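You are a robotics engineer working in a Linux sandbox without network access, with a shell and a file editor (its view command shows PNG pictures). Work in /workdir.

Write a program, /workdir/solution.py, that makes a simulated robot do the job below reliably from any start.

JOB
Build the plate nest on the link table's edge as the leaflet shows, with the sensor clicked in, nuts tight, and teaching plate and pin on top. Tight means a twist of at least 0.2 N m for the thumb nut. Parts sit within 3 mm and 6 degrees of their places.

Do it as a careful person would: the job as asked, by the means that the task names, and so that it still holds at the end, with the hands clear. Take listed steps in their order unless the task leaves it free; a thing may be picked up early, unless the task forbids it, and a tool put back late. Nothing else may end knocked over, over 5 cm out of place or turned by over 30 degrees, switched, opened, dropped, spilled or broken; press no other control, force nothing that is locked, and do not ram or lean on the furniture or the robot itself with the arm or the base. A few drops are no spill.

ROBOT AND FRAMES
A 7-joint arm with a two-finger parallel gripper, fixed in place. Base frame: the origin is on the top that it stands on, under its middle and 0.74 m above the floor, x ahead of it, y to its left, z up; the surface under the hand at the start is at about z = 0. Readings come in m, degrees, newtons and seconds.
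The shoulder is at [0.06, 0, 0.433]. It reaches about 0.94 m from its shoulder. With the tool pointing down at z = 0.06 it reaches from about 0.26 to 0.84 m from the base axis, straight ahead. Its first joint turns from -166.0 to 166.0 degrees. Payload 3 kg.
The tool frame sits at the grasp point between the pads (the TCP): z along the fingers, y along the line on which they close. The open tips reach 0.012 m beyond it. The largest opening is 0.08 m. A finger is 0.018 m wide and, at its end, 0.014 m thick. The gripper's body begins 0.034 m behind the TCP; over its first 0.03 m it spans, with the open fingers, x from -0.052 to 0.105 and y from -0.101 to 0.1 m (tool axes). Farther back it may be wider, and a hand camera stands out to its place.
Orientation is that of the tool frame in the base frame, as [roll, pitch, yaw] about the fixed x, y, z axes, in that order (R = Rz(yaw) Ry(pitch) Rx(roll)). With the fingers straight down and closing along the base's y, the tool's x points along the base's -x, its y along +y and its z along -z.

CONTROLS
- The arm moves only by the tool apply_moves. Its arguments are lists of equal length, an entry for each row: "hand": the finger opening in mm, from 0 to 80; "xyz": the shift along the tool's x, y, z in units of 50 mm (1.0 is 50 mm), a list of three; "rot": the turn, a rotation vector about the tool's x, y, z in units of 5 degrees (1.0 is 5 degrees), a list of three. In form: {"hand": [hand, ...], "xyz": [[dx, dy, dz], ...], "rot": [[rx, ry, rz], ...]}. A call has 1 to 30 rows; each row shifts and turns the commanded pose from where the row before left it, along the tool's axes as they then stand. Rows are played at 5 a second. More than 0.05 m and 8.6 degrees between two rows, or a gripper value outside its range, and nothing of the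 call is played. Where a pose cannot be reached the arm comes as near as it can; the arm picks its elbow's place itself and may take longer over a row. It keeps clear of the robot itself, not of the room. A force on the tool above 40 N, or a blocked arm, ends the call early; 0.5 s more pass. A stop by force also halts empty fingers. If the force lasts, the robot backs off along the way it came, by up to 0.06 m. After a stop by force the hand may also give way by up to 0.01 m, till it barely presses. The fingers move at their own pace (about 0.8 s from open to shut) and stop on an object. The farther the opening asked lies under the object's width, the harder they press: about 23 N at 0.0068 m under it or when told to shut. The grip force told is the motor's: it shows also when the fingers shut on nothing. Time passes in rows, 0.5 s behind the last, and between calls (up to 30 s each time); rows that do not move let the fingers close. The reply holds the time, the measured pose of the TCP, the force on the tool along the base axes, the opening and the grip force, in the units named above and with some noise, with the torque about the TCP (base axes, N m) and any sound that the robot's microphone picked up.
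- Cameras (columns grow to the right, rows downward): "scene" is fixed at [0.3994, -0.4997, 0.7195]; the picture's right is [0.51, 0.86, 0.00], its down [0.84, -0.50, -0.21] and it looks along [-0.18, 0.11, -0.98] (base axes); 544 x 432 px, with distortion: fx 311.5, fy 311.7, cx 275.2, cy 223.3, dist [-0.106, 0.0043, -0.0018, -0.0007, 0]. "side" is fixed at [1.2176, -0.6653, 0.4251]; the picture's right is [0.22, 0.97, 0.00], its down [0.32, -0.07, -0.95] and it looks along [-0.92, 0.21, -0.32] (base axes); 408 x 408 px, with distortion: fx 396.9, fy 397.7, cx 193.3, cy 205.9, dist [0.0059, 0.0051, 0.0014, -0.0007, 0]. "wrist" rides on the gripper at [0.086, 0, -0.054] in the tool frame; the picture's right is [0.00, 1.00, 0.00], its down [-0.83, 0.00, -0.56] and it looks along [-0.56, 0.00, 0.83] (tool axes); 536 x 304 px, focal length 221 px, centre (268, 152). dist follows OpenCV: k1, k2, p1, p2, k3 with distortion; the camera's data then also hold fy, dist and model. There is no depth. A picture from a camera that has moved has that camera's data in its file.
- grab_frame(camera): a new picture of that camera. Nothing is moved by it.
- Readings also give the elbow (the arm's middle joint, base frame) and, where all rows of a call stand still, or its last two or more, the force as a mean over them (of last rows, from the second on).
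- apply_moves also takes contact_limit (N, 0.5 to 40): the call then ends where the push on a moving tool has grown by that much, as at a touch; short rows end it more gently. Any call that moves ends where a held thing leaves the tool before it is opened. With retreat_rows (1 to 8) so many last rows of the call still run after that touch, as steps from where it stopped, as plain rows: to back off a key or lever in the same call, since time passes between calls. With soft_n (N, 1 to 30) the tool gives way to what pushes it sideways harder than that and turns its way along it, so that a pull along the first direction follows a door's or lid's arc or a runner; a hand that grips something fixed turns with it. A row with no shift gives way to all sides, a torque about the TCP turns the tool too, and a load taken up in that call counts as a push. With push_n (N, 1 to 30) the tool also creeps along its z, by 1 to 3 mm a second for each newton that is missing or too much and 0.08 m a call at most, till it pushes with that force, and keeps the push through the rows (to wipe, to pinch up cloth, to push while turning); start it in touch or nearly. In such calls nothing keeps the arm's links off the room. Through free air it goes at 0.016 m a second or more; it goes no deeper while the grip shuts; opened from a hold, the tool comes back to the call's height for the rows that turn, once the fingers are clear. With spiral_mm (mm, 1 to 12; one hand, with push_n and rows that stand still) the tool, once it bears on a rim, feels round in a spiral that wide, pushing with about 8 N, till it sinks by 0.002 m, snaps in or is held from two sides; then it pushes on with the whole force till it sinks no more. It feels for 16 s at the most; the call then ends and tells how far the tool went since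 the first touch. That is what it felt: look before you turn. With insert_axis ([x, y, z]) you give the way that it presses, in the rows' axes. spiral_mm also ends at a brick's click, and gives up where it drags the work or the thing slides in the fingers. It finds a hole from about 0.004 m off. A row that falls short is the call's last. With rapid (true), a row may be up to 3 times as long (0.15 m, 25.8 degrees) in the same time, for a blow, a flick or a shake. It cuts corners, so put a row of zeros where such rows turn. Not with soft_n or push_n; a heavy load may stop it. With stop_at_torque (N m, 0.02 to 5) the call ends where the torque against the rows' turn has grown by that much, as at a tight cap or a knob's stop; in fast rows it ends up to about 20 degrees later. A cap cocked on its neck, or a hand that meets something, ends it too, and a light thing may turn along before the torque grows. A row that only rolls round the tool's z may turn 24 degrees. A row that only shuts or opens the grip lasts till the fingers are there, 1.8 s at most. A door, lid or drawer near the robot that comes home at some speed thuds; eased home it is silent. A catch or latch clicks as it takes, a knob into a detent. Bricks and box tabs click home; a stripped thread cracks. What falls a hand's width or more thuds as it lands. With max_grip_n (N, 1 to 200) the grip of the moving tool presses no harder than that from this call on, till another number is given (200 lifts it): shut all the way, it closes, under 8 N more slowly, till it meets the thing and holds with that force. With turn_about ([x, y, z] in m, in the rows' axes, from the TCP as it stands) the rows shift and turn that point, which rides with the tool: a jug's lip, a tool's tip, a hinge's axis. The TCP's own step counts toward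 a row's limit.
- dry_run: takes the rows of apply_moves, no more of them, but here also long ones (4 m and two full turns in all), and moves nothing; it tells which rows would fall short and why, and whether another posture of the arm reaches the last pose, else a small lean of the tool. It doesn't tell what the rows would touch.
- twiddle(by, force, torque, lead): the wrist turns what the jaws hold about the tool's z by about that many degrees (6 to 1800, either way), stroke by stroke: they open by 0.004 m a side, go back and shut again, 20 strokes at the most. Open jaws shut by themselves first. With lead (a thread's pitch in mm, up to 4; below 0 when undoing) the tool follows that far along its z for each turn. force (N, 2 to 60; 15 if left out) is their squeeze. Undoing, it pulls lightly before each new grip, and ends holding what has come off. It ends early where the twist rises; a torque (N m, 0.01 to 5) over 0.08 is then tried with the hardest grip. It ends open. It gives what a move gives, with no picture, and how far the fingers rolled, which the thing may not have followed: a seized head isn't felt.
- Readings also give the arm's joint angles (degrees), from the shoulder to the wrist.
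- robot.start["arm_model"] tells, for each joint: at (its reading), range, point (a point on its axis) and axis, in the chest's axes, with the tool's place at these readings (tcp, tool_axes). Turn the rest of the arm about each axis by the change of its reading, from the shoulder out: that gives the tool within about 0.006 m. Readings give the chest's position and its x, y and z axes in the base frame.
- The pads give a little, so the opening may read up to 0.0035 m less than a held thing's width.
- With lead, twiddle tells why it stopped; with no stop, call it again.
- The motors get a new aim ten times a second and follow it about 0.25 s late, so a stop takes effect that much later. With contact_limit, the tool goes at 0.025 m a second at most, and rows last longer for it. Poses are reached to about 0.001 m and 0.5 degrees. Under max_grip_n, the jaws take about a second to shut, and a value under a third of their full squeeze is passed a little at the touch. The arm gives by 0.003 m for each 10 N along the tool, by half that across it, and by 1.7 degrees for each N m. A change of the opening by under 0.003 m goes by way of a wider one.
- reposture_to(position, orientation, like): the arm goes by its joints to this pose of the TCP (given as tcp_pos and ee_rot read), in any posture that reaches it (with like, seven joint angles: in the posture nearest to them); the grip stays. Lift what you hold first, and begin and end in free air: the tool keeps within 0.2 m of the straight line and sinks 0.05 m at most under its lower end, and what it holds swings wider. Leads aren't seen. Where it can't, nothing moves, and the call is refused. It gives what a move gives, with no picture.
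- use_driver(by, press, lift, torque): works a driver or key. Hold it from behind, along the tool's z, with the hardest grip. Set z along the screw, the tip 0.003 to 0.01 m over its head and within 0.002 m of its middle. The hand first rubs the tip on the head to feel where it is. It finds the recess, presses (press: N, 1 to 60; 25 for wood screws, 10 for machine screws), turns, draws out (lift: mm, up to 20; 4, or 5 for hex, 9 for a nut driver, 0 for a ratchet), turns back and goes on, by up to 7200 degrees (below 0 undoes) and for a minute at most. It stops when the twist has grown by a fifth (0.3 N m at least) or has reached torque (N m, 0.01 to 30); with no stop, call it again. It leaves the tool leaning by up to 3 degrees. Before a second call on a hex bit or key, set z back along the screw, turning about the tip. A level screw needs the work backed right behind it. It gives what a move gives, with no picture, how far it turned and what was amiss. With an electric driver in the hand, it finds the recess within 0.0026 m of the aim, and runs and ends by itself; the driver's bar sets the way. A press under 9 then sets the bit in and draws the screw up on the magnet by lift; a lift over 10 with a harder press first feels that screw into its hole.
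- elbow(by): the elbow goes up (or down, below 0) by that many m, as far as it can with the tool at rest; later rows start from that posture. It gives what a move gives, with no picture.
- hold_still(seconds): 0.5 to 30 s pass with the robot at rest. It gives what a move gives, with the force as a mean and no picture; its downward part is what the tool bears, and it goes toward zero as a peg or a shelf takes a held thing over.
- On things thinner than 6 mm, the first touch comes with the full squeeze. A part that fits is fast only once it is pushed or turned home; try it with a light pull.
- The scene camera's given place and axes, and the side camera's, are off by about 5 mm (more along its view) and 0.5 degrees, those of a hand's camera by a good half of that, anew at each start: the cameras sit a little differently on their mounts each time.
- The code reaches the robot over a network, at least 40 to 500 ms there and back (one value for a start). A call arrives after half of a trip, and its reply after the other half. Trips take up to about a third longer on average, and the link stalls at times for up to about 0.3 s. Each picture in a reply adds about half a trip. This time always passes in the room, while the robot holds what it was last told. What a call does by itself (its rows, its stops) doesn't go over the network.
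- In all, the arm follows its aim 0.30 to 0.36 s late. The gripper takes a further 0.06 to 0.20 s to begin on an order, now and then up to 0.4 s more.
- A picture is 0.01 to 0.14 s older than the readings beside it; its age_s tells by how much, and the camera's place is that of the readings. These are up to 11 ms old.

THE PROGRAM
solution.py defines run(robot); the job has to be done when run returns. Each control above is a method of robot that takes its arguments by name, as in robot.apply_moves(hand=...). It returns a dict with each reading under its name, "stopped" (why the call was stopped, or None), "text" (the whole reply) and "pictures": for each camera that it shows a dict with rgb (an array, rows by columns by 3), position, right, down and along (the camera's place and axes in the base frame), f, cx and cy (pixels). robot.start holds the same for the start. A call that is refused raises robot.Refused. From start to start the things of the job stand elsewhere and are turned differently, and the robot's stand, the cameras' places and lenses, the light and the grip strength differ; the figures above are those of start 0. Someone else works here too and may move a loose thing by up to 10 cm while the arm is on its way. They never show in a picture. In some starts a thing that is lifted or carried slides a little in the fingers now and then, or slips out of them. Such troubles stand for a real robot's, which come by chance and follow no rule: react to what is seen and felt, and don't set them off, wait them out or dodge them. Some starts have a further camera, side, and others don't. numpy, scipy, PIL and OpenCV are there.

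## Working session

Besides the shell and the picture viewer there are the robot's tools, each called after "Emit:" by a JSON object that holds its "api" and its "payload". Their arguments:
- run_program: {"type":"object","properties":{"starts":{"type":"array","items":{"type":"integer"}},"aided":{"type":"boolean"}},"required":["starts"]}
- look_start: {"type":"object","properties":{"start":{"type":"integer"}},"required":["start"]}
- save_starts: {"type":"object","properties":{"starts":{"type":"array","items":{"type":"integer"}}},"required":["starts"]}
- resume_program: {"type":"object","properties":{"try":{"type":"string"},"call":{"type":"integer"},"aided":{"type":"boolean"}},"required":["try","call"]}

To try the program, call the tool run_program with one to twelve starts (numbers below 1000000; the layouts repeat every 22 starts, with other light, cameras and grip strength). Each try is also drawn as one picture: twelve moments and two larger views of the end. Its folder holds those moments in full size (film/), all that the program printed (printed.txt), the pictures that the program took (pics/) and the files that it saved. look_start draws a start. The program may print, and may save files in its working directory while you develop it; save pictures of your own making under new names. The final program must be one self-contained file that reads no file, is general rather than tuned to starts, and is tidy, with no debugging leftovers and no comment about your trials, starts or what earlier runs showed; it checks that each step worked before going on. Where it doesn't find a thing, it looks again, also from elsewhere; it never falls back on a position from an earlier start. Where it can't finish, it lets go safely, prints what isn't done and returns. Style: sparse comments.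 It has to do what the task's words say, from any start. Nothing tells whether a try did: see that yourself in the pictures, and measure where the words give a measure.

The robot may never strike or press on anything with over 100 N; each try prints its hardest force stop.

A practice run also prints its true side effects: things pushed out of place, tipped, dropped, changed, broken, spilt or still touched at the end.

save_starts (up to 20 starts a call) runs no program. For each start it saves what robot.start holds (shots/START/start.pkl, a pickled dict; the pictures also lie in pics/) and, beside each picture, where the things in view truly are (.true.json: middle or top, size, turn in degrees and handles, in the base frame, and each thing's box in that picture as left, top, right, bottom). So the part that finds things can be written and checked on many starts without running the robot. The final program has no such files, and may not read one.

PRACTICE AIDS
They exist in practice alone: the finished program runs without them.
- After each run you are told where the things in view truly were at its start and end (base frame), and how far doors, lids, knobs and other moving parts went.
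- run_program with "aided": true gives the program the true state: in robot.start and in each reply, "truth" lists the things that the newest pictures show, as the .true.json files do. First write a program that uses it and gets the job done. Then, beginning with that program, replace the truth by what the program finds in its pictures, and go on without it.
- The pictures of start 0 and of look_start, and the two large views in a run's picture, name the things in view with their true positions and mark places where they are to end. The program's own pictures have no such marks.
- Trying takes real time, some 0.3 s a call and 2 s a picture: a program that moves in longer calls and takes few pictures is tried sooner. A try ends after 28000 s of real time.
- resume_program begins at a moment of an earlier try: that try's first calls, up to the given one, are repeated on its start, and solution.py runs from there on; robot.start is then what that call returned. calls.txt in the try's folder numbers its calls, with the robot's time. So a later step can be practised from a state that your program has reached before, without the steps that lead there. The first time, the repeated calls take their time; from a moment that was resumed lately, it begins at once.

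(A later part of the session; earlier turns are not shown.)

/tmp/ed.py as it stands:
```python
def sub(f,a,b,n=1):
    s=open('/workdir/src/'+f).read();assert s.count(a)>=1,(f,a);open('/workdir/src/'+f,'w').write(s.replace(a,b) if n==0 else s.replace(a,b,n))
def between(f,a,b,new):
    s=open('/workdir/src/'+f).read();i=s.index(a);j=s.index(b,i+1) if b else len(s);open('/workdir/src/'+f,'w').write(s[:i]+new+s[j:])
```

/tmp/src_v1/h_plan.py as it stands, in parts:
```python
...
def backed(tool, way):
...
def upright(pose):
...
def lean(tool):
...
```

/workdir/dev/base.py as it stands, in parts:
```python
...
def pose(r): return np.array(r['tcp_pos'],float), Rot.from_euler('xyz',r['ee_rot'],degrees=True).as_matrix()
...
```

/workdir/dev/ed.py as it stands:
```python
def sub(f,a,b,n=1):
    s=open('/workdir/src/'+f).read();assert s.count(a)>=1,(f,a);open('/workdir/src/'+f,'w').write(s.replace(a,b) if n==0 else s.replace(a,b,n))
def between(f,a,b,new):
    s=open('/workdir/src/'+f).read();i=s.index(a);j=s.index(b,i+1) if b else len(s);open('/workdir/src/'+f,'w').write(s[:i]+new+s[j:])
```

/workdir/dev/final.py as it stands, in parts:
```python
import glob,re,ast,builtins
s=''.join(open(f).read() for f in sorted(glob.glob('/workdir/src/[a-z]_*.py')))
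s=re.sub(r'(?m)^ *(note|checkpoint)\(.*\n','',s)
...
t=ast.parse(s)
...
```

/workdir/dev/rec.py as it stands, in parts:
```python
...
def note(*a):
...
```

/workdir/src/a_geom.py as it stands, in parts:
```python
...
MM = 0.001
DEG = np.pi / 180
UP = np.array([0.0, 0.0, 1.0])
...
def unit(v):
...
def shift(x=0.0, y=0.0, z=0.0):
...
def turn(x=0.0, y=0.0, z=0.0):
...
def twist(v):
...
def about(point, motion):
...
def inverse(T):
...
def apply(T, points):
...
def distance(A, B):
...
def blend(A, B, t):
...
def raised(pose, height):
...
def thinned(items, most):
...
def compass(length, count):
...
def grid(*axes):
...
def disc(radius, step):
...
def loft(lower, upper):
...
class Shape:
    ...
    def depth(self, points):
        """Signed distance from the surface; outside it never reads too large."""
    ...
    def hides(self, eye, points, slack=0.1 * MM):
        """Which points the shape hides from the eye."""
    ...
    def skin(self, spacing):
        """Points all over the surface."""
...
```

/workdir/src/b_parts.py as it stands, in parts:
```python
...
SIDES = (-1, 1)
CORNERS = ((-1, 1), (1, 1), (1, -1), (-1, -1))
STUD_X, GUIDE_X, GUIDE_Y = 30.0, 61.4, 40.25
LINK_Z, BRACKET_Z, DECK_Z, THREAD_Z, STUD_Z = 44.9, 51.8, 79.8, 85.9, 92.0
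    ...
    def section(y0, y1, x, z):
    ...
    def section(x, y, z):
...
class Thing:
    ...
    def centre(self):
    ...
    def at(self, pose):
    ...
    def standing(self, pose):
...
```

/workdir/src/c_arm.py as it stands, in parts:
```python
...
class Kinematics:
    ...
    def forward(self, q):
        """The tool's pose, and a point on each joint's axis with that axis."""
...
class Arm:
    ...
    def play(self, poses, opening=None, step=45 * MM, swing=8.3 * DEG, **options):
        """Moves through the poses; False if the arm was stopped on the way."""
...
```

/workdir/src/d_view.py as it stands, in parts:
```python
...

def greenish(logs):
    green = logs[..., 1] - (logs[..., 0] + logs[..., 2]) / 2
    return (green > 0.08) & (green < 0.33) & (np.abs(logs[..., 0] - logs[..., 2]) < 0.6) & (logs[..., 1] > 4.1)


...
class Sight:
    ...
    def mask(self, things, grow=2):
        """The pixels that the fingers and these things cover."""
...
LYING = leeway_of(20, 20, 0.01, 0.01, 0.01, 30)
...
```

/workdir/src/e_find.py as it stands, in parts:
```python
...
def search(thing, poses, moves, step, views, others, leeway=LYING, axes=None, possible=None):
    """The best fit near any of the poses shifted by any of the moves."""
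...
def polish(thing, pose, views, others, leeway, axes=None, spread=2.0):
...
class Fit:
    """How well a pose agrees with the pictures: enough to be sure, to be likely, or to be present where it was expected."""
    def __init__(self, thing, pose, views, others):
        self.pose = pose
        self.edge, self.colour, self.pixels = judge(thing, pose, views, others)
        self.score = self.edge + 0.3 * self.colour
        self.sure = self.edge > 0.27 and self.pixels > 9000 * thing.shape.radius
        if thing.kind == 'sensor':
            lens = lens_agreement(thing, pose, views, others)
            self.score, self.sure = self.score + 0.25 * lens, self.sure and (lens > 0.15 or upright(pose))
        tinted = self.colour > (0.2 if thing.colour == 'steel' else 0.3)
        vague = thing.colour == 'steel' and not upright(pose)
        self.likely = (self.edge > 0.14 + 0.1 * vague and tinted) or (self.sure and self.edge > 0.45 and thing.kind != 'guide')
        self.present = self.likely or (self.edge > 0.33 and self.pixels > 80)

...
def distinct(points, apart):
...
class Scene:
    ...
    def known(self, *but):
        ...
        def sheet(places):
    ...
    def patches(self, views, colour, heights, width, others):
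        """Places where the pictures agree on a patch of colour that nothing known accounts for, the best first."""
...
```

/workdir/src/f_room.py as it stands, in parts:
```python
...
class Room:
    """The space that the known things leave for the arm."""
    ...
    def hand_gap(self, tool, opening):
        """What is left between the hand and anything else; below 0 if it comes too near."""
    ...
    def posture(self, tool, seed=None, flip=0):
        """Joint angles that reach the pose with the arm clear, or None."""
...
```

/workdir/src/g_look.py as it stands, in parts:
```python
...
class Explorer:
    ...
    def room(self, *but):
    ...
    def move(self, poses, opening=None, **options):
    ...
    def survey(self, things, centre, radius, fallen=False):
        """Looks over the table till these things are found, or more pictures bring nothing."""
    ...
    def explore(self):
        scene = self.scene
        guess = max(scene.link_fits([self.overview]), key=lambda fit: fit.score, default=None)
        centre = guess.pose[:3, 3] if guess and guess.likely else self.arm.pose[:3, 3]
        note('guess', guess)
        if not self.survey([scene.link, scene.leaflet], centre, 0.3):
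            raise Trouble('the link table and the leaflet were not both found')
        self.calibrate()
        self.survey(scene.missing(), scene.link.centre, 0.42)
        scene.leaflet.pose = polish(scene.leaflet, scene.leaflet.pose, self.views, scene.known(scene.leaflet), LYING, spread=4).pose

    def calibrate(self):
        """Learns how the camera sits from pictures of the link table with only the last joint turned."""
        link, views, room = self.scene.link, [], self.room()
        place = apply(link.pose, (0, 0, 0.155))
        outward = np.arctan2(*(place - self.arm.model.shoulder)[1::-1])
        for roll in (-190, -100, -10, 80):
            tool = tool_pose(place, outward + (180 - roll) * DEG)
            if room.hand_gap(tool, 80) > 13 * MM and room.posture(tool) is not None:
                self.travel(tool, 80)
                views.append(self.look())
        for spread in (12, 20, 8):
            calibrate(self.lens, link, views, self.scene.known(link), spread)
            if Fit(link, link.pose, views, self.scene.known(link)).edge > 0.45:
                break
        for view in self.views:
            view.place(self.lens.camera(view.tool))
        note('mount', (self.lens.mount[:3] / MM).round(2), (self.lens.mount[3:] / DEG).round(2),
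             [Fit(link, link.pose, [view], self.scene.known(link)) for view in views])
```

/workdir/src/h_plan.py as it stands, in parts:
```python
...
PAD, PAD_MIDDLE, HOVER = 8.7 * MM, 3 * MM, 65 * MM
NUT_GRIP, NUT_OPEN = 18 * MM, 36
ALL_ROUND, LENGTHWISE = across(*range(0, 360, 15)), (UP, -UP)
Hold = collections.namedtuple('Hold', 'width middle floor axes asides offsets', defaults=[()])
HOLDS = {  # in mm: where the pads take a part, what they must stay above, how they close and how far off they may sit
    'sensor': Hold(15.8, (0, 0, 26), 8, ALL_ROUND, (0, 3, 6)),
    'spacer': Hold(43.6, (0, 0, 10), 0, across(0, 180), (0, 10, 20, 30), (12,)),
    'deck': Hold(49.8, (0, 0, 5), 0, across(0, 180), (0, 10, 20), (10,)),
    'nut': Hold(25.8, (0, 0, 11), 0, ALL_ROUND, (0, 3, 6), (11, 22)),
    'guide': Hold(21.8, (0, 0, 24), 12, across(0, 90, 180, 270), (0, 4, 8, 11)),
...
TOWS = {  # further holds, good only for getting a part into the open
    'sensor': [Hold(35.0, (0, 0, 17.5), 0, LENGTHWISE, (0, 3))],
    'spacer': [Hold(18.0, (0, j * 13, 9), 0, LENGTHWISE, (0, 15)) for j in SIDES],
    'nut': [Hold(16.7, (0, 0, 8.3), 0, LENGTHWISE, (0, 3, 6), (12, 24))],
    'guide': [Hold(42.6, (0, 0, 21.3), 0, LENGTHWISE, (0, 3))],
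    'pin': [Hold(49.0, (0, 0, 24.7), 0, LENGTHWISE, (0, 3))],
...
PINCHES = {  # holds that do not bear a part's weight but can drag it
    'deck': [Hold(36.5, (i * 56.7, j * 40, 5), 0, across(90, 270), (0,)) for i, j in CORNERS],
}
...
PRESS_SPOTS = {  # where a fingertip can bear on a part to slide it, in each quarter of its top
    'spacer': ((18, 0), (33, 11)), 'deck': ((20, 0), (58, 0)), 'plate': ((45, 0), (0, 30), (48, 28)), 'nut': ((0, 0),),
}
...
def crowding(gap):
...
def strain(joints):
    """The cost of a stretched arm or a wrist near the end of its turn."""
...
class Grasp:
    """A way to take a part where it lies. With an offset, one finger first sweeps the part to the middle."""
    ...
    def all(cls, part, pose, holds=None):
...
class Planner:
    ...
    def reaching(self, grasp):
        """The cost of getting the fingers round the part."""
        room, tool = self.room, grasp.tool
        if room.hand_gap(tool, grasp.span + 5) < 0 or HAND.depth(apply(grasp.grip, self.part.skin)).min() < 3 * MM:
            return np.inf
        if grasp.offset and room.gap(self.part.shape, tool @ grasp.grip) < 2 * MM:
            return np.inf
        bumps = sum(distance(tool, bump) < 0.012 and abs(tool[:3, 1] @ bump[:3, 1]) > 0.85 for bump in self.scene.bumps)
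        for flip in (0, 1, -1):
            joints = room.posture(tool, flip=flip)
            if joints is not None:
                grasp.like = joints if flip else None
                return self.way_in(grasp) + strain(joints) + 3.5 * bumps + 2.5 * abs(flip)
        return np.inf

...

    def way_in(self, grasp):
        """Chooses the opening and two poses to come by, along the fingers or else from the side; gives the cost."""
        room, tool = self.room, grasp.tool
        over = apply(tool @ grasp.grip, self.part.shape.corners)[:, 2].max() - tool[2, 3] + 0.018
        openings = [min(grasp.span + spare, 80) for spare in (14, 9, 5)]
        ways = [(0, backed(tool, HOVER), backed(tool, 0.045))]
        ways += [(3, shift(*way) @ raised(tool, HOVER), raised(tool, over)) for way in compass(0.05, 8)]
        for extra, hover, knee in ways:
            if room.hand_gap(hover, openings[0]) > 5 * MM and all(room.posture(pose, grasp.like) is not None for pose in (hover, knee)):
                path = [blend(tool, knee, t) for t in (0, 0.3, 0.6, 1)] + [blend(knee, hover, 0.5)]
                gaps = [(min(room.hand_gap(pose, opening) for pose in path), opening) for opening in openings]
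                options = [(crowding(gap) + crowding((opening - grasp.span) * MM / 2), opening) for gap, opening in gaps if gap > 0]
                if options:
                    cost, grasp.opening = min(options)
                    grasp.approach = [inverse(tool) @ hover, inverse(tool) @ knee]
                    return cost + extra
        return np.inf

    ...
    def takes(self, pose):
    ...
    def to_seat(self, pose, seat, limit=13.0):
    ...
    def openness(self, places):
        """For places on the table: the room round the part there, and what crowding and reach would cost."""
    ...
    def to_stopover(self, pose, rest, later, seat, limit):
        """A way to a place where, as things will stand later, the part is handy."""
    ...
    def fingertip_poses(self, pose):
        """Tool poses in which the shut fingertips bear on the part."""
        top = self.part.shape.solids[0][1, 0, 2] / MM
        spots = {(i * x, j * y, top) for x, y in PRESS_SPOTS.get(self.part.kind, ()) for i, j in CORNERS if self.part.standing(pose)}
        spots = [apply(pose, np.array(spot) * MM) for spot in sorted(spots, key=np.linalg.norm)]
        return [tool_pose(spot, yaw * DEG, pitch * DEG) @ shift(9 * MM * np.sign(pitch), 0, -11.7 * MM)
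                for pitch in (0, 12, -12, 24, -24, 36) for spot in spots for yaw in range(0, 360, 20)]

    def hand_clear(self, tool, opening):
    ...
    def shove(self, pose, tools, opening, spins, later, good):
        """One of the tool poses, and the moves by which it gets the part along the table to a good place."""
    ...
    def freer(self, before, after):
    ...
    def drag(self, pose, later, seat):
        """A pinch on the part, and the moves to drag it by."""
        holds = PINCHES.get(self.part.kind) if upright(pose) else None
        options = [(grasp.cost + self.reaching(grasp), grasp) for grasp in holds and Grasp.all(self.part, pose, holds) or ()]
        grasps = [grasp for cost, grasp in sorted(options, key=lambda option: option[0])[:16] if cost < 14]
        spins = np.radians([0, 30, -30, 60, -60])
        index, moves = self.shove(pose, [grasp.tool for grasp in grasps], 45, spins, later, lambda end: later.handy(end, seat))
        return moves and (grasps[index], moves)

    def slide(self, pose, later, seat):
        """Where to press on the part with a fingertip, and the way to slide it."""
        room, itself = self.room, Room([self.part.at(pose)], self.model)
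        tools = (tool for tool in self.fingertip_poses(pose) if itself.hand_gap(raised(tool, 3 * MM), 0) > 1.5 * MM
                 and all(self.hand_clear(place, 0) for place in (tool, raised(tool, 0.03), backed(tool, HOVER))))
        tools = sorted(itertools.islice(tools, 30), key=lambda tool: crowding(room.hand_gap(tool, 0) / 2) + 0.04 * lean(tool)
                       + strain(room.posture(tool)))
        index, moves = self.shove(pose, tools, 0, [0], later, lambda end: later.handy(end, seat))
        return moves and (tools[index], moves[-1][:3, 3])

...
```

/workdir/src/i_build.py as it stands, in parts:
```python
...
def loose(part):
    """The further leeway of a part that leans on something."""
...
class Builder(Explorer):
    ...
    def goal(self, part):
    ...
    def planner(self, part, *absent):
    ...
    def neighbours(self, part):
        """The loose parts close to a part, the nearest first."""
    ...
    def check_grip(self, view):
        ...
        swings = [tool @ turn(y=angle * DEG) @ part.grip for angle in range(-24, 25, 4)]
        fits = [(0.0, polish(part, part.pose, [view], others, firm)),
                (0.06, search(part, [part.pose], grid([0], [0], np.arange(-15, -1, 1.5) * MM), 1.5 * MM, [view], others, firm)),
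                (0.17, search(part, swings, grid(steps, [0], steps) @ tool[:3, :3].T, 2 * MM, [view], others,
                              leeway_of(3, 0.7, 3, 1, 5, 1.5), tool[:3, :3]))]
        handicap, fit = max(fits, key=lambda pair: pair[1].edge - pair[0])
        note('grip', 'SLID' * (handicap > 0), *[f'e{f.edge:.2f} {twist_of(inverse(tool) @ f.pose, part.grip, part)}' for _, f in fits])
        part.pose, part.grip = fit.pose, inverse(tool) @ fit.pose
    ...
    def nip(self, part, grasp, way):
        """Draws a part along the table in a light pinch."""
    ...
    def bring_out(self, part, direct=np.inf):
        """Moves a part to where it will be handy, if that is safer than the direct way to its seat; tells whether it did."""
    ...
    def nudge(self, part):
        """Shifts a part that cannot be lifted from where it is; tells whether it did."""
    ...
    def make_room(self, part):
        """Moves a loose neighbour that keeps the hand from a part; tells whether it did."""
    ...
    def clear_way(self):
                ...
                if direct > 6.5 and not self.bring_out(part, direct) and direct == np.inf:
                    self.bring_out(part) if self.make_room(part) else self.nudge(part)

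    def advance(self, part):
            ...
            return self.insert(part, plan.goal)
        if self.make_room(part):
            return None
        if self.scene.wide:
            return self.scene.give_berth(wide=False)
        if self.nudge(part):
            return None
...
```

```bash
cd /workdir && cat > /tmp/e5.py <<'E'
exec(open('/tmp/ed.py').read())
sub('g_look.py',"""(self.lens.mount[3:] / DEG).round(2),
             [Fit(link""","""(self.lens.mount[3:] / DEG).round(2), [Fit(link""")
E
python3 /tmp/e5.py; python3 dev/final.py long
```

```text
unused __repr__
unused local check_grip {'handicap'}
2222 lines; 56 over 120; longest 142
    return Shape([loft(section(18, 98, -34), section(23, 103, -46)), loft(section(23, 103, -46), section(32, 104, -120)),
        self.spots = thinned(shape.centre + 0.9 * (shape.skin(shape.radius / 6)[len(shape.corners):] - shape.centre), 60)
        return about(apply(pose, self.shape.centre), turn(*unit(np.cross(up, UP)) * np.arccos(np.clip(up[2], -1, 1)))) @ pose
        return self.play([self.aim @ twist(np.array([0, 0, sink, 0, 0, angle]) * (i + 1) / count) for i in range(count)],
        self.colours['speck'] = cv2.morphologyEx(cv2.GaussianBlur(1 - self.colours['table'], (0, 0), 0.7), cv2.MORPH_TOPHAT, small)
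                   for name, middle, width in (('red', 0, 17), ('orange', -41, 23), ('yellow', -84, 20), ('blue', 125, 35))}
            inner, outer = (np.float32([shape.hides(r[0], r[1:], slack) for r in rays]) for slack in (0.7 * MM, -5 * MM))
        turns = [turn(*way) @ turn(z=a * DEG) for i, tilt in enumerate(tilts) for way in compass(tilt * DEG, 1 + 5 * i) for a in spins]
    """How well a pose agrees with the pictures: enough to be sure, to be likely, or to be present where it was expected."""
        self.likely = (self.edge > 0.14 + 0.1 * vague and tinted) or (self.sure and self.edge > 0.45 and thing.kind != 'guide')
        green = cv2.erode(((view.colours['table'] > 0.9) & ~view.mask([], 6)).astype(np.uint8), np.ones((5, 5), np.uint8))
        if np.linalg.norm(centre[:2]) > 1.05 and thing in self.parts or apply(pose, thing.shape.corners)[:, 2].min() < -4 * MM:
        points = np.vstack([apply(pose, thinned(thing.skin, 300)), centre, np.maximum(centre, (-np.inf, -np.inf, 0.038))])
        round_it = sheet(np.vstack([grid(np.linspace(-0.93, 0.93, 8), [-0.12]), grid([-1.08, 1.08], [0.05, 0.25, 0.5])]))
                to_view = view.matrix @ view.inverse[:3] @ [[cell, 0, low[0]], [0, cell, low[1]], [0, 0, height], [0, 0, 1]]
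            seeds = distinct(specks + self.patches(views, 'glint', level + size[2:], 8 * MM, others)[:8] + seeds[:10], 5 * MM)
            repeat = any(distance(fit.pose, pose) < 0.3 * thing.shape.radius and fit.pose[:3, 2] @ pose[:3, 2] > 0.9 for pose in tried)
        """Places for a thing, the best first. One that may have fallen can lie any way up, and on or against something."""
            return -fit.score + (0 if last is None else 0.5 * max(np.linalg.norm((fit.pose[:3, 3] - last)[:2]) - 0.15, 0))
                arm.play([arm.model.forward(q)[0] for q in np.linspace(arm.joints, joints, 9)[1:-1]] + [pose] * 3, step=0.03)
        scene.leaflet.pose = polish(scene.leaflet, scene.leaflet.pose, self.views, scene.known(scene.leaflet), LYING, spread=4).pose
    return 0.03 * max(45 - joints[3] / DEG, 0) ** 1.5 + 0.3 * max(-26 - joints[5] / DEG, 0) + 0.002 * roll + 0.1 * max(roll - 140, 0)
        self.cost = 0.04 * lean(self.tool) + 0.003 * max(abs(pitch) - 20, 0) ** 2 + 1.5 * abs(aside) / max(*hold.asides, 1)
        pitches = (-30, -20, -10, -5, 0, 5, 10, 20, 30, 37, 44) if upright(pose) else (-34, -28, -20, -10, 0, 10, 20, 30, 38, 45)
                 for shifts in {(i * a, 0) for a in hold.asides for i in SIDES} | {(0, i * o) for o in hold.offsets for i in SIDES}]
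            if room.hand_gap(hover, openings[0]) > 5 * MM and all(room.posture(pose, grasp.like) is not None for pose in (hover, knee)):
                options = [(crowding(gap) + crowding((opening - grasp.span) * MM / 2), opening) for gap, opening in gaps if gap > 0]
            path = [raised(out, h * MM) for h in (30, 40, 20, 10, 50, 70)] + [blend(tool, out, t) for t in (1, 0.6, 0.3)]
            if all(np.all(gaps(pose) > least) for pose in path) and self.room.posture(raised(out, 0.07), grasp.like) is not None:
            free = np.minimum(free, thing.bulk.depth(apply(inverse(thing.pose), places + height * UP)) - 3 * thing.berth)
        """Poses in the open in which the part can be let go for a new grasp, each with the pose that it then rests in."""
        return (self.to_seat(pose, seat, 5.5) if upright(pose) else self.to_stopover(pose, np.eye(4), self, seat, 12)).grasp
        spots = {(i * x, j * y, top) for x, y in PRESS_SPOTS.get(self.part.kind, ()) for i, j in CORNERS if self.part.standing(pose)}
            clear = (i for i, tool in enumerate(tools) if all(self.hand_clear(move @ tool, opening) for move in moves[::-2]))
        costs = self.openness(np.array([apply(pose, self.part.shape.centre) * (1, 1, 0) for pose in (before, after)]))[1]
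        options = [(grasp.cost + self.reaching(grasp), grasp) for grasp in holds and Grasp.all(self.part, pose, holds) or ()]
        index, moves = self.shove(pose, [grasp.tool for grasp in grasps], 45, spins, later, lambda end: later.handy(end, seat))
        tools = sorted(itertools.islice(tools, 30), key=lambda tool: crowding(room.hand_gap(tool, 0) / 2) + 0.04 * lean(tool)
        options = sorted(itertools.islice((option for option in options if option[0] < 19), 24), key=lambda option: option[0])
        index, moves = self.shove(pose, [grasp.tool for _, grasp in options], 25, [0], later, functools.partial(later.freer, pose))
                if all(self.hand_clear(place, 0) for place in path) and min(itself.hand_gap(path[i], 0) for i in (0, 3)) > 1 * MM:
            return self.named['deck'], shift(i * GUIDE_X * MM, j * GUIDE_Y * MM, -2 * MM) @ turn(z=np.arctan2(j, i) - 45 * DEG)
            return self.scene.link, shift(SIDES[rank] * STUD_X * MM, 0, (DECK_Z if part in self.tight else THREAD_Z) * MM)
        others = [t for t in self.scene.known(part) if t in self.scene.parts and not t.seated and distance(t.pose, part.pose) < 0.15]
        """Corrects the places of a part and of its loose neighbours by a new picture; tells how far the part was off."""
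            return search(thing, [thing.pose], disc(8 * MM, 2 * MM), 2 * MM, views, self.scene.known(thing), LYING + loose(thing))
            fits += [fit for fit in self.scene.fits(part, views, False) if fit.edge > 0.35 and self.scene.room_for(part, fit.pose)]
            joint = max((polish(part, pose, earlier + views, others, leeway, spread=3) for pose in (before, fit.pose)), key=lambda f: f.score)
        self.move([start, shift(*grasp.exit) @ start, raised(shift(*grasp.exit) @ start, 0.05)], step=0.02, contact_limit=15)
                (0.06, search(part, [part.pose], grid([0], [0], np.arange(-15, -1, 1.5) * MM), 1.5 * MM, [view], others, firm)),
        """Brings the held part just over its seat, as one picture of both shows them; gives the tool's pose when it is in."""
        """Moves a part to where it will be handy, if that is safer than the direct way to its seat; tells whether it did."""
            plan = now.to_stopover(part.pose, max(sides, key=lambda rest: rest[2, :3] @ part.pose[2, :3]), later, seat, 14)
        for act, plan in ((self.slide, functools.partial(now.slide, seat=self.goal(part))), (self.nip, now.nip), (self.push, now.push)):
        return any(self.planner(part, other).takes(part.pose) and self.bring_out(other) for other in self.neighbours(part)[:3])
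        """After a trouble with a part still in hand: to its seat once more if its turn has come, else onto the table."""
```

```bash
cd /workdir && cp -r src bak/src_prewrap && cat > /tmp/e6.py <<'E'
import glob
def rep(a,b):
    hits=[f for f in glob.glob('/workdir/src/[a-z]_*.py') if a in open(f).read()]
    assert len(hits)==1,(hits,a)
    s=open(hits[0]).read();assert s.count(a)==1,a
    open(hits[0],'w').write(s.replace(a,b))
rep("section(23, 103, -46)), loft(section(23, 103, -46)","section(23, 103, -46)),\n                  loft(section(23, 103, -46)")
rep("""        self.spots = thinned(shape.centre + 0.9 * (shape.skin(shape.radius / 6)[len(shape.corners):] - shape.centre), 60)
""","""        spots = thinned(shape.skin(shape.radius / 6)[len(shape.corners):], 60)
        self.spots = shape.centre + 0.9 * (spots - shape.centre)
""")
rep("""        return about(apply(pose, self.shape.centre), turn(*unit(np.cross(up, UP)) * np.arccos(np.clip(up[2], -1, 1)))) @ pose
""","""        tilt = unit(np.cross(up, UP)) * np.arccos(np.clip(up[2], -1, 1))
        return about(apply(pose, self.shape.centre), turn(*tilt)) @ pose
""")
rep("""        return self.play([self.aim @ twist(np.array([0, 0, sink, 0, 0, angle]) * (i + 1) / count) for i in range(count)],
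                         swing=swing, **options)
""","""        poses = [self.aim @ twist(np.array([0, 0, sink, 0, 0, angle]) * (i + 1) / count) for i in range(count)]
        return self.play(poses, swing=swing, **options)
""")
rep("""        self.colours['speck'] = cv2.morphologyEx(cv2.GaussianBlur(1 - self.colours['table'], (0, 0), 0.7), cv2.MORPH_TOPHAT, small)
""","""        not_table = cv2.GaussianBlur(1 - self.colours['table'], (0, 0), 0.7)
        self.colours['speck'] = cv2.morphologyEx(not_table, cv2.MORPH_TOPHAT, small)
""")
rep("in (('red', 0, 17), ('orange', -41, 23), ('yellow', -84, 20), ('blue', 125, 35))}","in HUES}")
rep("def greenish(logs):","HUES = ('red', 0, 17), ('orange', -41, 23), ('yellow', -84, 20), ('blue', 125, 35)\n\n\ndef greenish(logs):")
rep("(np.float32([shape.hides(r[0], r[1:], slack) for r in rays]) for slack in (0.7 * MM, -5 * MM))","(np.float32([shape.hides(r[0], r[1:], slack * MM) for r in rays]) for slack in (0.7, -5))")
rep("""        turns = [turn(*way) @ turn(z=a * DEG) for i, tilt in enumerate(tilts) for way in compass(tilt * DEG, 1 + 5 * i) for a in spins]
""","""        ways = [way for i, tilt in enumerate(tilts) for way in compass(tilt * DEG, 1 + 5 * i)]
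        turns = [turn(*way) @ turn(z=a * DEG) for way in ways for a in spins]
""")
rep("How well a pose agrees with the pictures: enough to be sure, to be likely, or to be present where it was expected.","How well a pose agrees with the pictures: enough to be sure, likely, or present where it was expected.")
rep("""        vague = thing.colour == 'steel' and not upright(pose)
        self.likely = (self.edge > 0.14 + 0.1 * vague and tinted)""","""        least = 0.24 if thing.colour == 'steel' and not upright(pose) else 0.14
        self.likely = (self.edge > least and tinted)""")
rep("""        green = cv2.erode(((view.colours['table'] > 0.9) & ~view.mask([], 6)).astype(np.uint8), np.ones((5, 5), np.uint8))
        _, labels, stats, _ = cv2.connectedComponentsWithStats(green)
""","""        green = ((view.colours['table'] > 0.9) & ~view.mask([], 6)).astype(np.uint8)
        _, labels, stats, _ = cv2.connectedComponentsWithStats(cv2.erode(green, np.ones((5, 5), np.uint8)))
""")
rep("""        if np.linalg.norm(centre[:2]) > 1.05 and thing in self.parts or apply(pose, thing.shape.corners)[:, 2].min() < -4 * MM:
            return False
        points = np.vstack([apply(pose, thinned(thing.skin, 300)), centre, np.maximum(centre, (-np.inf, -np.inf, 0.038))])
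""","""        sunk = apply(pose, thing.shape.corners)[:, 2].min() < -4 * MM
        if sunk or (np.linalg.norm(centre[:2]) > 1.05 and thing in self.parts):
            return False
        over = np.maximum(centre, (-np.inf, -np.inf, 0.038))
        points = np.vstack([apply(pose, thinned(thing.skin, 300)), centre, over])
""")
rep("""        round_it = sheet(np.vstack([grid(np.linspace(-0.93, 0.93, 8), [-0.12]), grid([-1.08, 1.08], [0.05, 0.25, 0.5])]))
""","""        round_it = sheet(np.r_[grid(np.linspace(-0.93, 0.93, 8), [-0.12]), grid([-1.08, 1.08], [0.05, 0.25, 0.5])])
""")
rep("""                to_view = view.matrix @ view.inverse[:3] @ [[cell, 0, low[0]], [0, cell, low[1]], [0, 0, height], [0, 0, 1]]
""","""                to_base = [[cell, 0, low[0]], [0, cell, low[1]], [0, 0, height], [0, 0, 1]]
                to_view = view.matrix @ view.inverse[:3] @ to_base
""")
rep("""            seeds = distinct(specks + self.patches(views, 'glint', level + size[2:], 8 * MM, others)[:8] + seeds[:10], 5 * MM)
""","""            glints = self.patches(views, 'glint', level + size[2:], 8 * MM, others)[:8]
            seeds = distinct(specks + glints + seeds[:10], 5 * MM)
""")
rep("@ pose[:3, 2] > 0.9 for pose in tried)","@ pose[:3, 2] > 0.9\n                         for pose in tried)")
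rep("Places for a thing, the best first. One that may have fallen can lie any way up, and on or against something.","Places for a thing, the best first. A fallen one can lie any way up, and on or against something.")
rep("""            return -fit.score + (0 if last is None else 0.5 * max(np.linalg.norm((fit.pose[:3, 3] - last)[:2]) - 0.15, 0))
""","""            strayed = 0 if last is None else np.linalg.norm((fit.pose[:3, 3] - last)[:2])
            return -fit.score + 0.5 * max(strayed - 0.15, 0)
""")
rep("""                arm.play([arm.model.forward(q)[0] for q in np.linspace(arm.joints, joints, 9)[1:-1]] + [pose] * 3, step=0.03)
""","""                between = [arm.model.forward(q)[0] for q in np.linspace(arm.joints, joints, 9)[1:-1]]
                arm.play(between + [pose] * 3, step=0.03)
""")
rep("""        scene.leaflet.pose = polish(scene.leaflet, scene.leaflet.pose, self.views, scene.known(scene.leaflet), LYING, spread=4).pose
""","""        leaflet.pose = polish(leaflet, leaflet.pose, self.views, scene.known(leaflet), LYING, spread=4).pose
""")
rep("""        scene = self.scene
        guess =""","""        scene, leaflet = self.scene, self.scene.leaflet
        guess =""")
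rep("self.survey([scene.link, scene.leaflet]","self.survey([scene.link, leaflet]")
rep("""    return 0.03 * max(45 - joints[3] / DEG, 0) ** 1.5 + 0.3 * max(-26 - joints[5] / DEG, 0) + 0.002""","""    stretch, bend = max(45 - joints[3] / DEG, 0), max(-26 - joints[5] / DEG, 0)
    return 0.03 * stretch ** 1.5 + 0.3 * bend + 0.002""")
rep(" ** 2 + 1.5 * abs(aside) / max(*hold.asides, 1)"," ** 2\n        self.cost += 1.5 * abs(aside) / max(*hold.asides, 1)")
rep("""        pitches = (-30, -20, -10, -5, 0, 5, 10, 20, 30, 37, 44) if upright(pose) else (-34, -28, -20, -10, 0, 10, 20, 30, 38, 45)
        found = [cls(part, pose, slant, hold, axis, pitch, rise, *shifts)
                 for hold in holds or [HOLDS[part.kind]] + TOWS.get(part.kind, [])
                 for axis in hold.axes if abs(pose[2, :3] @ axis) < 0.13 for pitch in pitches for rise in rises
                 for shifts in {(i * a, 0) for a in hold.asides for i in SIDES} | {(0, i * o) for o in hold.offsets for i in SIDES}]
""","""        pitches, found = PITCHES_UPRIGHT if upright(pose) else PITCHES_LYING, []
        for hold in holds or [HOLDS[part.kind]] + TOWS.get(part.kind, []):
            axes = [axis for axis in hold.axes if abs(pose[2, :3] @ axis) < 0.13]
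            asides = {(i * aside, 0) for aside in hold.asides for i in SIDES}
            offsets = {(0, i * offset) for offset in hold.offsets for i in SIDES}
            found += [cls(part, pose, slant, hold, axis, pitch, rise, *shifts)
                      for axis, pitch, rise, shifts in itertools.product(axes, pitches, rises, asides | offsets)]
""")
rep("NUT_GRIP, NUT_OPEN = 18 * MM, 36\n","NUT_GRIP, NUT_OPEN = 18 * MM, 36\nPITCHES_UPRIGHT = -30, -20, -10, -5, 0, 5, 10, 20, 30, 37, 44\nPITCHES_LYING = -34, -28, -20, -10, 0, 10, 20, 30, 38, 45\n")
between_old=open('/workdir/src/h_plan.py').read()
i=between_old.index("            if room.hand_gap(hover, openings[0]) > 5 * MM");j=between_old.index("        return np.inf\n\n    def way_out")
rep(between_old[i:j],"""            if room.hand_gap(hover, openings[0]) <= 5 * MM or not self.within_reach(grasp, hover, knee):
                continue
            path = [blend(tool, knee, t) for t in (0, 0.3, 0.6, 1)] + [blend(knee, hover, 0.5)]
            gaps = [(min(room.hand_gap(pose, opening) for pose in path), opening) for opening in openings]
            options = [(crowding(gap) + crowding((opening - grasp.span) * MM / 2), opening)
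                       for gap, opening in gaps if gap > 0]
            if options:
                cost, grasp.opening = min(options)
                grasp.approach = [inverse(tool) @ hover, inverse(tool) @ knee]
                return cost + extra
""")
rep("""    def way_in(self""","""    def within_reach(self, grasp, *tools):
        return all(self.room.posture(tool, grasp.like) is not None for tool in tools)

    def way_in(self""")
rep("""(30, 40, 20, 10, 50, 70)] + [blend(tool, out, t) for t in (1, 0.6, 0.3)]
""","""(30, 40, 20, 10, 50, 70)]
            path += [blend(tool, out, t) for t in (1, 0.6, 0.3)]
""")
rep("self.room.posture(raised(out, 0.07), grasp.like) is not None:","self.within_reach(grasp, raised(out, 0.07)):")
rep("""            free = np.minimum(free, thing.bulk.depth(apply(inverse(thing.pose), places + height * UP)) - 3 * thing.berth)
""","""            gaps = thing.bulk.depth(apply(inverse(thing.pose), places + height * UP))
            free = np.minimum(free, gaps - 3 * thing.berth)
""")
rep("Poses in the open in which the part can be let go for a new grasp, each with the pose that it then rests in.","Poses in the open in which the part can be let go, each with the pose that it then rests in.")
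rep("""        return (self.to_seat(pose, seat, 5.5) if upright(pose) else self.to_stopover(pose, np.eye(4), self, seat, 12)).grasp
""","""        plan = self.to_seat(pose, seat, 5.5) if upright(pose) else self.to_stopover(pose, np.eye(4), self, seat, 12)
        return plan.grasp is not None
""")
rep("""        top = self.part.shape.solids[0][1, 0, 2] / MM
        spots = {(i * x, j * y, top) for x, y in PRESS_SPOTS.get(self.part.kind, ()) for i, j in CORNERS if self.part.standing(pose)}
""","""        if not self.part.standing(pose):
            return []
        top = self.part.shape.solids[0][1, 0, 2] / MM
        spots = {(i * x, j * y, top) for x, y in PRESS_SPOTS.get(self.part.kind, ()) for i, j in CORNERS}
""")
rep("""            clear = (i for i, tool in enumerate(tools) if all(self.hand_clear(move @ tool, opening) for move in moves[::-2]))
            index = next(clear, None)
""","""            clear = (all(self.hand_clear(move @ tool, opening) for move in moves[::-2]) for tool in tools)
            index = next(itertools.compress(itertools.count(), clear), None)
""")
rep("""        costs = self.openness(np.array([apply(pose, self.part.shape.centre) * (1, 1, 0) for pose in (before, after)]))[1]
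""","""        places = np.array([apply(pose, self.part.shape.centre) * (1, 1, 0) for pose in (before, after)])
        costs = self.openness(places)[1]
""")
rep("""        holds = PINCHES.get(self.part.kind) if upright(pose) else None
        options = [(grasp.cost + self.reaching(grasp), grasp) for grasp in holds and Grasp.all(self.part, pose, holds) or ()]
""","""        if self.part.kind not in PINCHES or not upright(pose):
            return None
        grasps = Grasp.all(self.part, pose, PINCHES[self.part.kind])
        options = [(grasp.cost + self.reaching(grasp), grasp) for grasp in grasps]
""")
rep("""        spins = np.radians([0, 30, -30, 60, -60])
        index, moves = self.shove(pose, [grasp.tool for grasp in grasps], 45,""","""        tools, spins = [grasp.tool for grasp in grasps], np.radians([0, 30, -30, 60, -60])
        index, moves = self.shove(pose, tools, 45,""")
rep("""        tools = sorted(itertools.islice(tools, 30), key=lambda tool: crowding(room.hand_gap(tool, 0) / 2) + 0.04 * lean(tool)
                       + strain(room.posture(tool)))
""","""        tools = sorted(itertools.islice(tools, 30), key=cost)
""")
rep("""        room, itself = self.room, Room([self.part.at(pose)], self.model)
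""","""        def cost(tool):
            return crowding(self.room.hand_gap(tool, 0) / 2) + 0.04 * lean(tool) + strain(self.room.posture(tool))

        itself = Room([self.part.at(pose)], self.model)
""")
rep("""        options = sorted(itertools.islice((option for option in options if option[0] < 19), 24), key=lambda option: option[0])
        index, moves = self.shove(pose, [grasp.tool for _, grasp in options], 25, [0], later, functools.partial(later.freer, pose))
        return moves and (options[index][1], moves[-1][:3, 3])
""","""        options = itertools.islice((option for option in options if option[0] < 19), 24)
        grasps = [grasp for _, grasp in sorted(options, key=lambda option: option[0])]
        tools = [grasp.tool for grasp in grasps]
        index, moves = self.shove(pose, tools, 25, [0], later, lambda end: later.freer(pose, end))
        return moves and (grasps[index], moves[-1][:3, 3])
""")
rep("""                if all(self.hand_clear(place, 0) for place in path) and min(itself.hand_gap(path[i], 0) for i in (0, 3)) > 1 * MM:
""","""                clear = all(self.hand_clear(place, 0) for place in path)
                if clear and min(itself.hand_gap(place, 0) for place in (tool, backed(tool, 0.03))) > 1 * MM:
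""")
rep("""            return self.named['deck'], shift(i * GUIDE_X * MM, j * GUIDE_Y * MM, -2 * MM) @ turn(z=np.arctan2(j, i) - 45 * DEG)
""","""            socket = shift(i * GUIDE_X * MM, j * GUIDE_Y * MM, -2 * MM)
            return self.named['deck'], socket @ turn(z=np.arctan2(j, i) - 45 * DEG)
""")
rep("""            return self.scene.link, shift(SIDES[rank] * STUD_X * MM, 0, (DECK_Z if part in self.tight else THREAD_Z) * MM)
""","""            height = DECK_Z if part in self.tight else THREAD_Z
            return self.scene.link, shift(SIDES[rank] * STUD_X * MM, 0, height * MM)
""")
rep("""        others = [t for t in self.scene.known(part) if t in self.scene.parts and not t.seated and distance(t.pose, part.pose) < 0.15]
        return sorted(others, key=lambda other: distance(other.pose, part.pose))
""","""        apart = {t: distance(t.pose, part.pose) for t in self.scene.known(part) if t in self.scene.parts}
        return sorted((t for t in apart if apart[t] < 0.15 and not t.seated), key=apart.get)
""")
rep("Corrects the places of a part and of its loose neighbours by a new picture; tells how far the part was off.","Corrects the places of a part and its loose neighbours by a new picture; tells how far the part was off.")
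rep("""            return search(thing, [thing.pose], disc(8 * MM, 2 * MM), 2 * MM, views, self.scene.known(thing), LYING + loose(thing))
""","""            moves = disc(8 * MM, 2 * MM)
            return search(thing, [thing.pose], moves, 2 * MM, views, self.scene.known(thing), LYING + loose(thing))
""")
rep("""            fits += [fit for fit in self.scene.fits(part, views, False) if fit.edge > 0.35 and""","""            elsewhere = self.scene.fits(part, views, False)
            fits += [fit for fit in elsewhere if fit.edge > 0.35 and""")
rep("""            joint = max((polish(part, pose, earlier + views, others, leeway, spread=3) for pose in (before, fit.pose)), key=lambda f: f.score)
""","""            joints = [polish(part, pose, earlier + views, others, leeway, spread=3) for pose in (before, fit.pose)]
            joint = max(joints, key=lambda joint: joint.score)
""")
rep("""        self.move([start, shift(*grasp.exit) @ start, raised(shift(*grasp.exit) @ start, 0.05)], step=0.02, contact_limit=15)
""","""        out = shift(*grasp.exit) @ start
        self.move([start, out, raised(out, 0.05)], step=0.02, contact_limit=15)
""")
rep("""        fits = [(0.0, polish(part, part.pose, [view], others, firm)),
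                (0.06, search(part, [part.pose], grid([0], [0], np.arange(-15, -1, 1.5) * MM), 1.5""","""        sags = grid([0], [0], np.arange(-15, -1, 1.5) * MM)
        fits = [(0.0, polish(part, part.pose, [view], others, firm)),
                (0.06, search(part, [part.pose], sags, 1.5""")
rep("""        handicap, fit = max(fits, key=lambda pair: pair[1].edge - pair[0])
        note('grip', 'SLID' * (handicap > 0),""","""        fit = fits[np.argmax([fit.edge - handicap for handicap, fit in fits])][1]
        note('grip', 'SLID' * (fit is not fits[0][1]),""")
rep("Brings the held part just over its seat, as one picture of both shows them; gives the tool's pose when it is in.","Brings the held part just over its seat, by one picture of both; gives the tool's pose when it is in.")
rep("Moves a part to where it will be handy, if that is safer than the direct way to its seat; tells whether it did.","Moves a part to where it will be handy, if that is safer than the direct way; tells whether it did.")
rep("""            plan = now.to_stopover(part.pose, max(sides, key=lambda rest: rest[2, :3] @ part.pose[2, :3]), later, seat, 14)
""","""            side = max(sides, key=lambda rest: rest[2, :3] @ part.pose[2, :3])
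            plan = now.to_stopover(part.pose, side, later, seat, 14)
""")
rep("""        for act, plan in ((self.slide, functools.partial(now.slide, seat=self.goal(part))), (self.nip""","""        slide = functools.partial(now.slide, seat=self.goal(part))
        for act, plan in ((self.slide, slide), (self.nip""")
rep("""        return any(self.planner(part, other).takes(part.pose) and self.bring_out(other) for other in self.neighbours(part)[:3])
""","""        blocking = (other for other in self.neighbours(part)[:3] if self.planner(part, other).takes(part.pose))
        return any(self.bring_out(other) for other in blocking)
""")
rep("After a trouble with a part still in hand: to its seat once more if its turn has come, else onto the table.","For a part still in hand after a trouble: to its seat once more if it is due, else onto the table.")
rep("""                    self.bring_out(part) if self.make_room(part) else self.nudge(part)
""","""                    if self.make_room(part):
                        self.bring_out(part)
                    else:
                        self.nudge(part)
""")
E
python3 /tmp/e6.py && python3 dev/final.py long; cat dev/t4.py; ls runs/008_start*/log.pkl | wc -l; ls runs/*/log.pkl | tail -12
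```

```text
unused __repr__
2274 lines; 0 over 120; longest 120
from scenes import *
import builtins
builtins.note=builtins.twist_of=lambda *a:None
class Dry(Builder):
    def __init__(s,sc,K):
        s.scene=sc;s.named={p.name:p for p in sc.parts};s.last_seen={};s.tight=set();s.held=None;s.out=[]
        s.arm=type('A',(),dict(model=K))()
    def take(s,part,g):
        s.g=g;R=s.planner(part).room
        if not R.lifts(g.tool@g.approach[0],.34,g.opening,None): s.out.append(part.kind+' NOLIFT')
    def insert(s,part,goal):
        c=s.g.effort+s.planner(part).leaving(s.g,goal,ENTRY[part.kind]*MM)
        if c>4: s.out.append(f'{part.kind} {c:.1f}{s.g.family[2:]}{s.g.offset or ""}')
        part.pose=s.goal(part);part.seated=True;s.scene.give_berth(True)
    def set_down(s,part,goal): s.out.append(f'{part.kind} {"TOW" if s.g.tows else "VIA"} up{goal[2,2]:.0f} {s.g.effort:.1f}{s.g.family[2:]}{s.g.offset or ""}');part.pose=goal
    def slide(s,part,tool,way): s.out.append(f'{part.kind} SLIDE {(way[:2]/MM).round()} lean {lean(tool):.0f}');part.pose=shift(*way*min(1,.1/np.linalg.norm(way)))@part.pose
    def drag(s,part,g,moves): s.out.append(f'{part.kind} DRAG {g.family[0]} {g.family[2:]} {len(moves)} {((apply(moves[-1],part.centre)-part.centre)/MM).round()} {np.degrees(rotvec(moves[-1])[2]):.0f}');part.pose=moves[-1]@part.pose
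    def tighten(s,nut):
        s.tight.add(nut);nut.pose=s.goal(nut);y,k=s.planner(nut).stroke(nut.pose)
        if k<269*DEG: s.out.append(f'stroke {k/DEG:.0f}')
    def lose(s,part,r): s.out.append(part.name.upper()+' NONE');part.pose=s.goal(part);part.seated=True;s.scene.give_berth(True)
for n in map(int,sys.argv[1:]):
    sc,K=scene_of(n);b=Dry(sc,K);t0=time.time();b.clear_way();b.out.append('|')
    for i in range(30):
        if b.undone(): b.advance(b.undone()[0])
    print(n,f'{time.time()-t0:.0f}s','; '.join(b.out),flush=True)
12
runs/021_start3/log.pkl
runs/022_start21/log.pkl
runs/023_start21/log.pkl
runs/024_start103/log.pkl
runs/024_start104/log.pkl
runs/024_start105/log.pkl
runs/024_start106/log.pkl
runs/024_start108/log.pkl
runs/024_start109/log.pkl
runs/024_start111/log.pkl
runs/025_start107/log.pkl
runs/026_start100/log.pkl
```

```bash
cd /workdir && python3 - <<'E'
s=open('dev/t4.py').read()
s=s.replace("    def tighten(","""    def nip(s,part,g,way): s.out.append(f'{part.kind} NIP {(way[:2]/MM).round()} lean {lean(g.tool):.0f} w{g.width:.0f}');part.pose=shift(*way)@part.pose
    def push(s,part,tool,way): s.out.append(f'{part.kind} PUSH {(way[:2]/MM).round()} lean {lean(tool):.0f}');part.pose=shift(*way)@part.pose
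    def tighten(""")
open('dev/t4.py','w').write(s)
E
(python3 dev/t4.py $(seq 0 2 21) > /tmp/a.txt 2>&1 &  python3 dev/t4.py $(seq 1 2 21) > /tmp/b.txt 2>&1; wait); sort -n /tmp/a.txt /tmp/b.txt | cut -c1-330; sed -n 19,40p runs/024_start102/notes.txt | grep -E "OUT|NUDGE|PLAN" | cut -c1-200;  grep -E -A12 "^\[333\]" runs/024_start102/notes.txt | cut -c1-160 | head -24; grep -E "OUT|NUDGE|pushed|PLAN deck" runs/024_start108/notes.txt | cut -c1-200
```

```text
0 7s deck DRAG (56.7, 40, 5) (10, 0, 0) 28 [-150. -125.    0.] 60; nut VIA up1 3.3(20, -3, 0); |
1 15s guide VIA up1 3.1(-10, 11, 0); |; sensor 5.2(30, -3, 0)
2 11s |
3 6s guide VIA up1 1.3(20, 0, 0); |; guide 5.2(-30, 8, 0)
4 8s |; spacer 6.0(0, 30, 0)
5 18s |; nut 4.3(30, 0, 0)
6 20s |; spacer 4.4(-20, 30, 0)
7 16s pin VIA up1 2.1(5, -3, 0); |
8 8s |
9 15s |; spacer SLIDE [-125.  -12.] lean 24; deck 4.5(10, -20, 0)
10 11s nut VIA up1 2.7(0, 3, 0); |
11 21s |; nut 4.9(0, 0, 0); guide 5.4(30, -4, 0)
12 9s guide VIA up1 2.3(10, -4, 0); |
13 20s |; pin 4.0(30, 0, 0)
14 19s deck DRAG (-56.7, -40, 5) (-5, 0, 0) 10 [-88.  50.   0.] 0; nut VIA up1 2.4(20, 0, 0); pin VIA up1 0.3(0, 0, 0); guide TOW up0 6.7(10, -3, 0); |; guide VIA up1 2.4(-34, 0, 0)
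15 15s guide VIA up1 3.0(10, -8, 0); |
16 19s nut VIA up1 1.6(20, 0, 0); |
17 24s |; guide 5.4(20, -11, 0); plate 5.2(30, 0, 0)
18 17s deck DRAG (56.7, 40, 5) (0, 0, 0) 15 [-62.  88.   0.] -30; |
19 11s |
20 11s deck PUSH [-12.  25.] lean 44; |; deck DRAG (56.7, 40, 5) (0, 0, 0) 23 [ 112. -150.    0.] -30; guide 5.6(20, -8, 0)
21 5s guide VIA up1 1.9(10, -4, 0); |
[16] OUT deck inf None ('drag', ((56.7, 40, 5), (np.float64(-1.0), np.float64(6.123233995736766e-17), np.float64(0.0)), -5, 0, 0), [-87.5, 50.0, 0.0, 0.0, 0.0, 0.0])
[26] OUT first nut 2.7 (False, (20, 0, 0), 0.0) None
[42] OUT third black guide inf None None
[42] NUDGE third black guide None None
[42] PLAN sensor 0.5 ((0, 0, 0), 0.0)
[333] seat second black guide e0.59 c0.97 px374 at [488.8 340.5  67.6] up1.00 [-0.1  0.5 -0.1] 0.6 proud e0.36 [-0.3 -0.3  1.3]
[333] PLAN third black guide inf None
[333] OUT third black guide inf None None
[333] PLAN third black guide inf None
[333] OUT third black guide inf None None
[333] NUDGE third black guide None (44, array([0.065625, 0.      , 0.      ]))
[337] hover third black guide e0.11 c0.50 px107 at [104.7 201.9   0. ] up1.00 1 [-1.3  1.1  0. ]
[337] TROUBLE the third black guide is not where it was
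[337] third black guide e0.32 c0.68 px96 at [ 83.5 172.1  10.9] up-0.00
[337] third black guide e0.17 c0.89 px147 at [ 68.  200.7  10.9] up0.00
[337] third black guide e0.14 c0.86 px160 at [ -4.3 197.7  10.9] up-0.00
[337] third black guide None
[340] third black guide e0.20 c0.81 px204 at [-41.7 171.9  10.9] up-0.00
[340] third black guide e0.16 c0.89 px99 at [ 58.3 200.6  42.6] up-1.00
[340] third black guide e0.15 c0.86 px130 at [  9.2 198.   10.9] up-0.00
[340] third black guide None
[343] third black guide e0.15 c0.77 px42 at [110.5 124.4   0. ] up1.00
[343] third black guide e0.22 c0.37 px15 at [152.3 105.3  10.9] up-0.00
[17] OUT deck inf None None
[17] NUDGE deck None (44, array([-0.0125,  0.025 ,  0.    ]))
[24] pushed [-12.6  25.2   0.4] [-12.  25.   0.]
[63] PLAN deck inf None
[63] OUT deck inf None ('drag', ((-56.7, -40, 5), (np.float64(1.0), np.float64(-1.8369701987210297e-16), np.float64(0.0)), 0, 0, 0), [112.5, -162.5, 0.0, 0.0, 0.0, -30.0])
[74] PLAN deck 2.8 ((20, 0, 0), 0.0)
```

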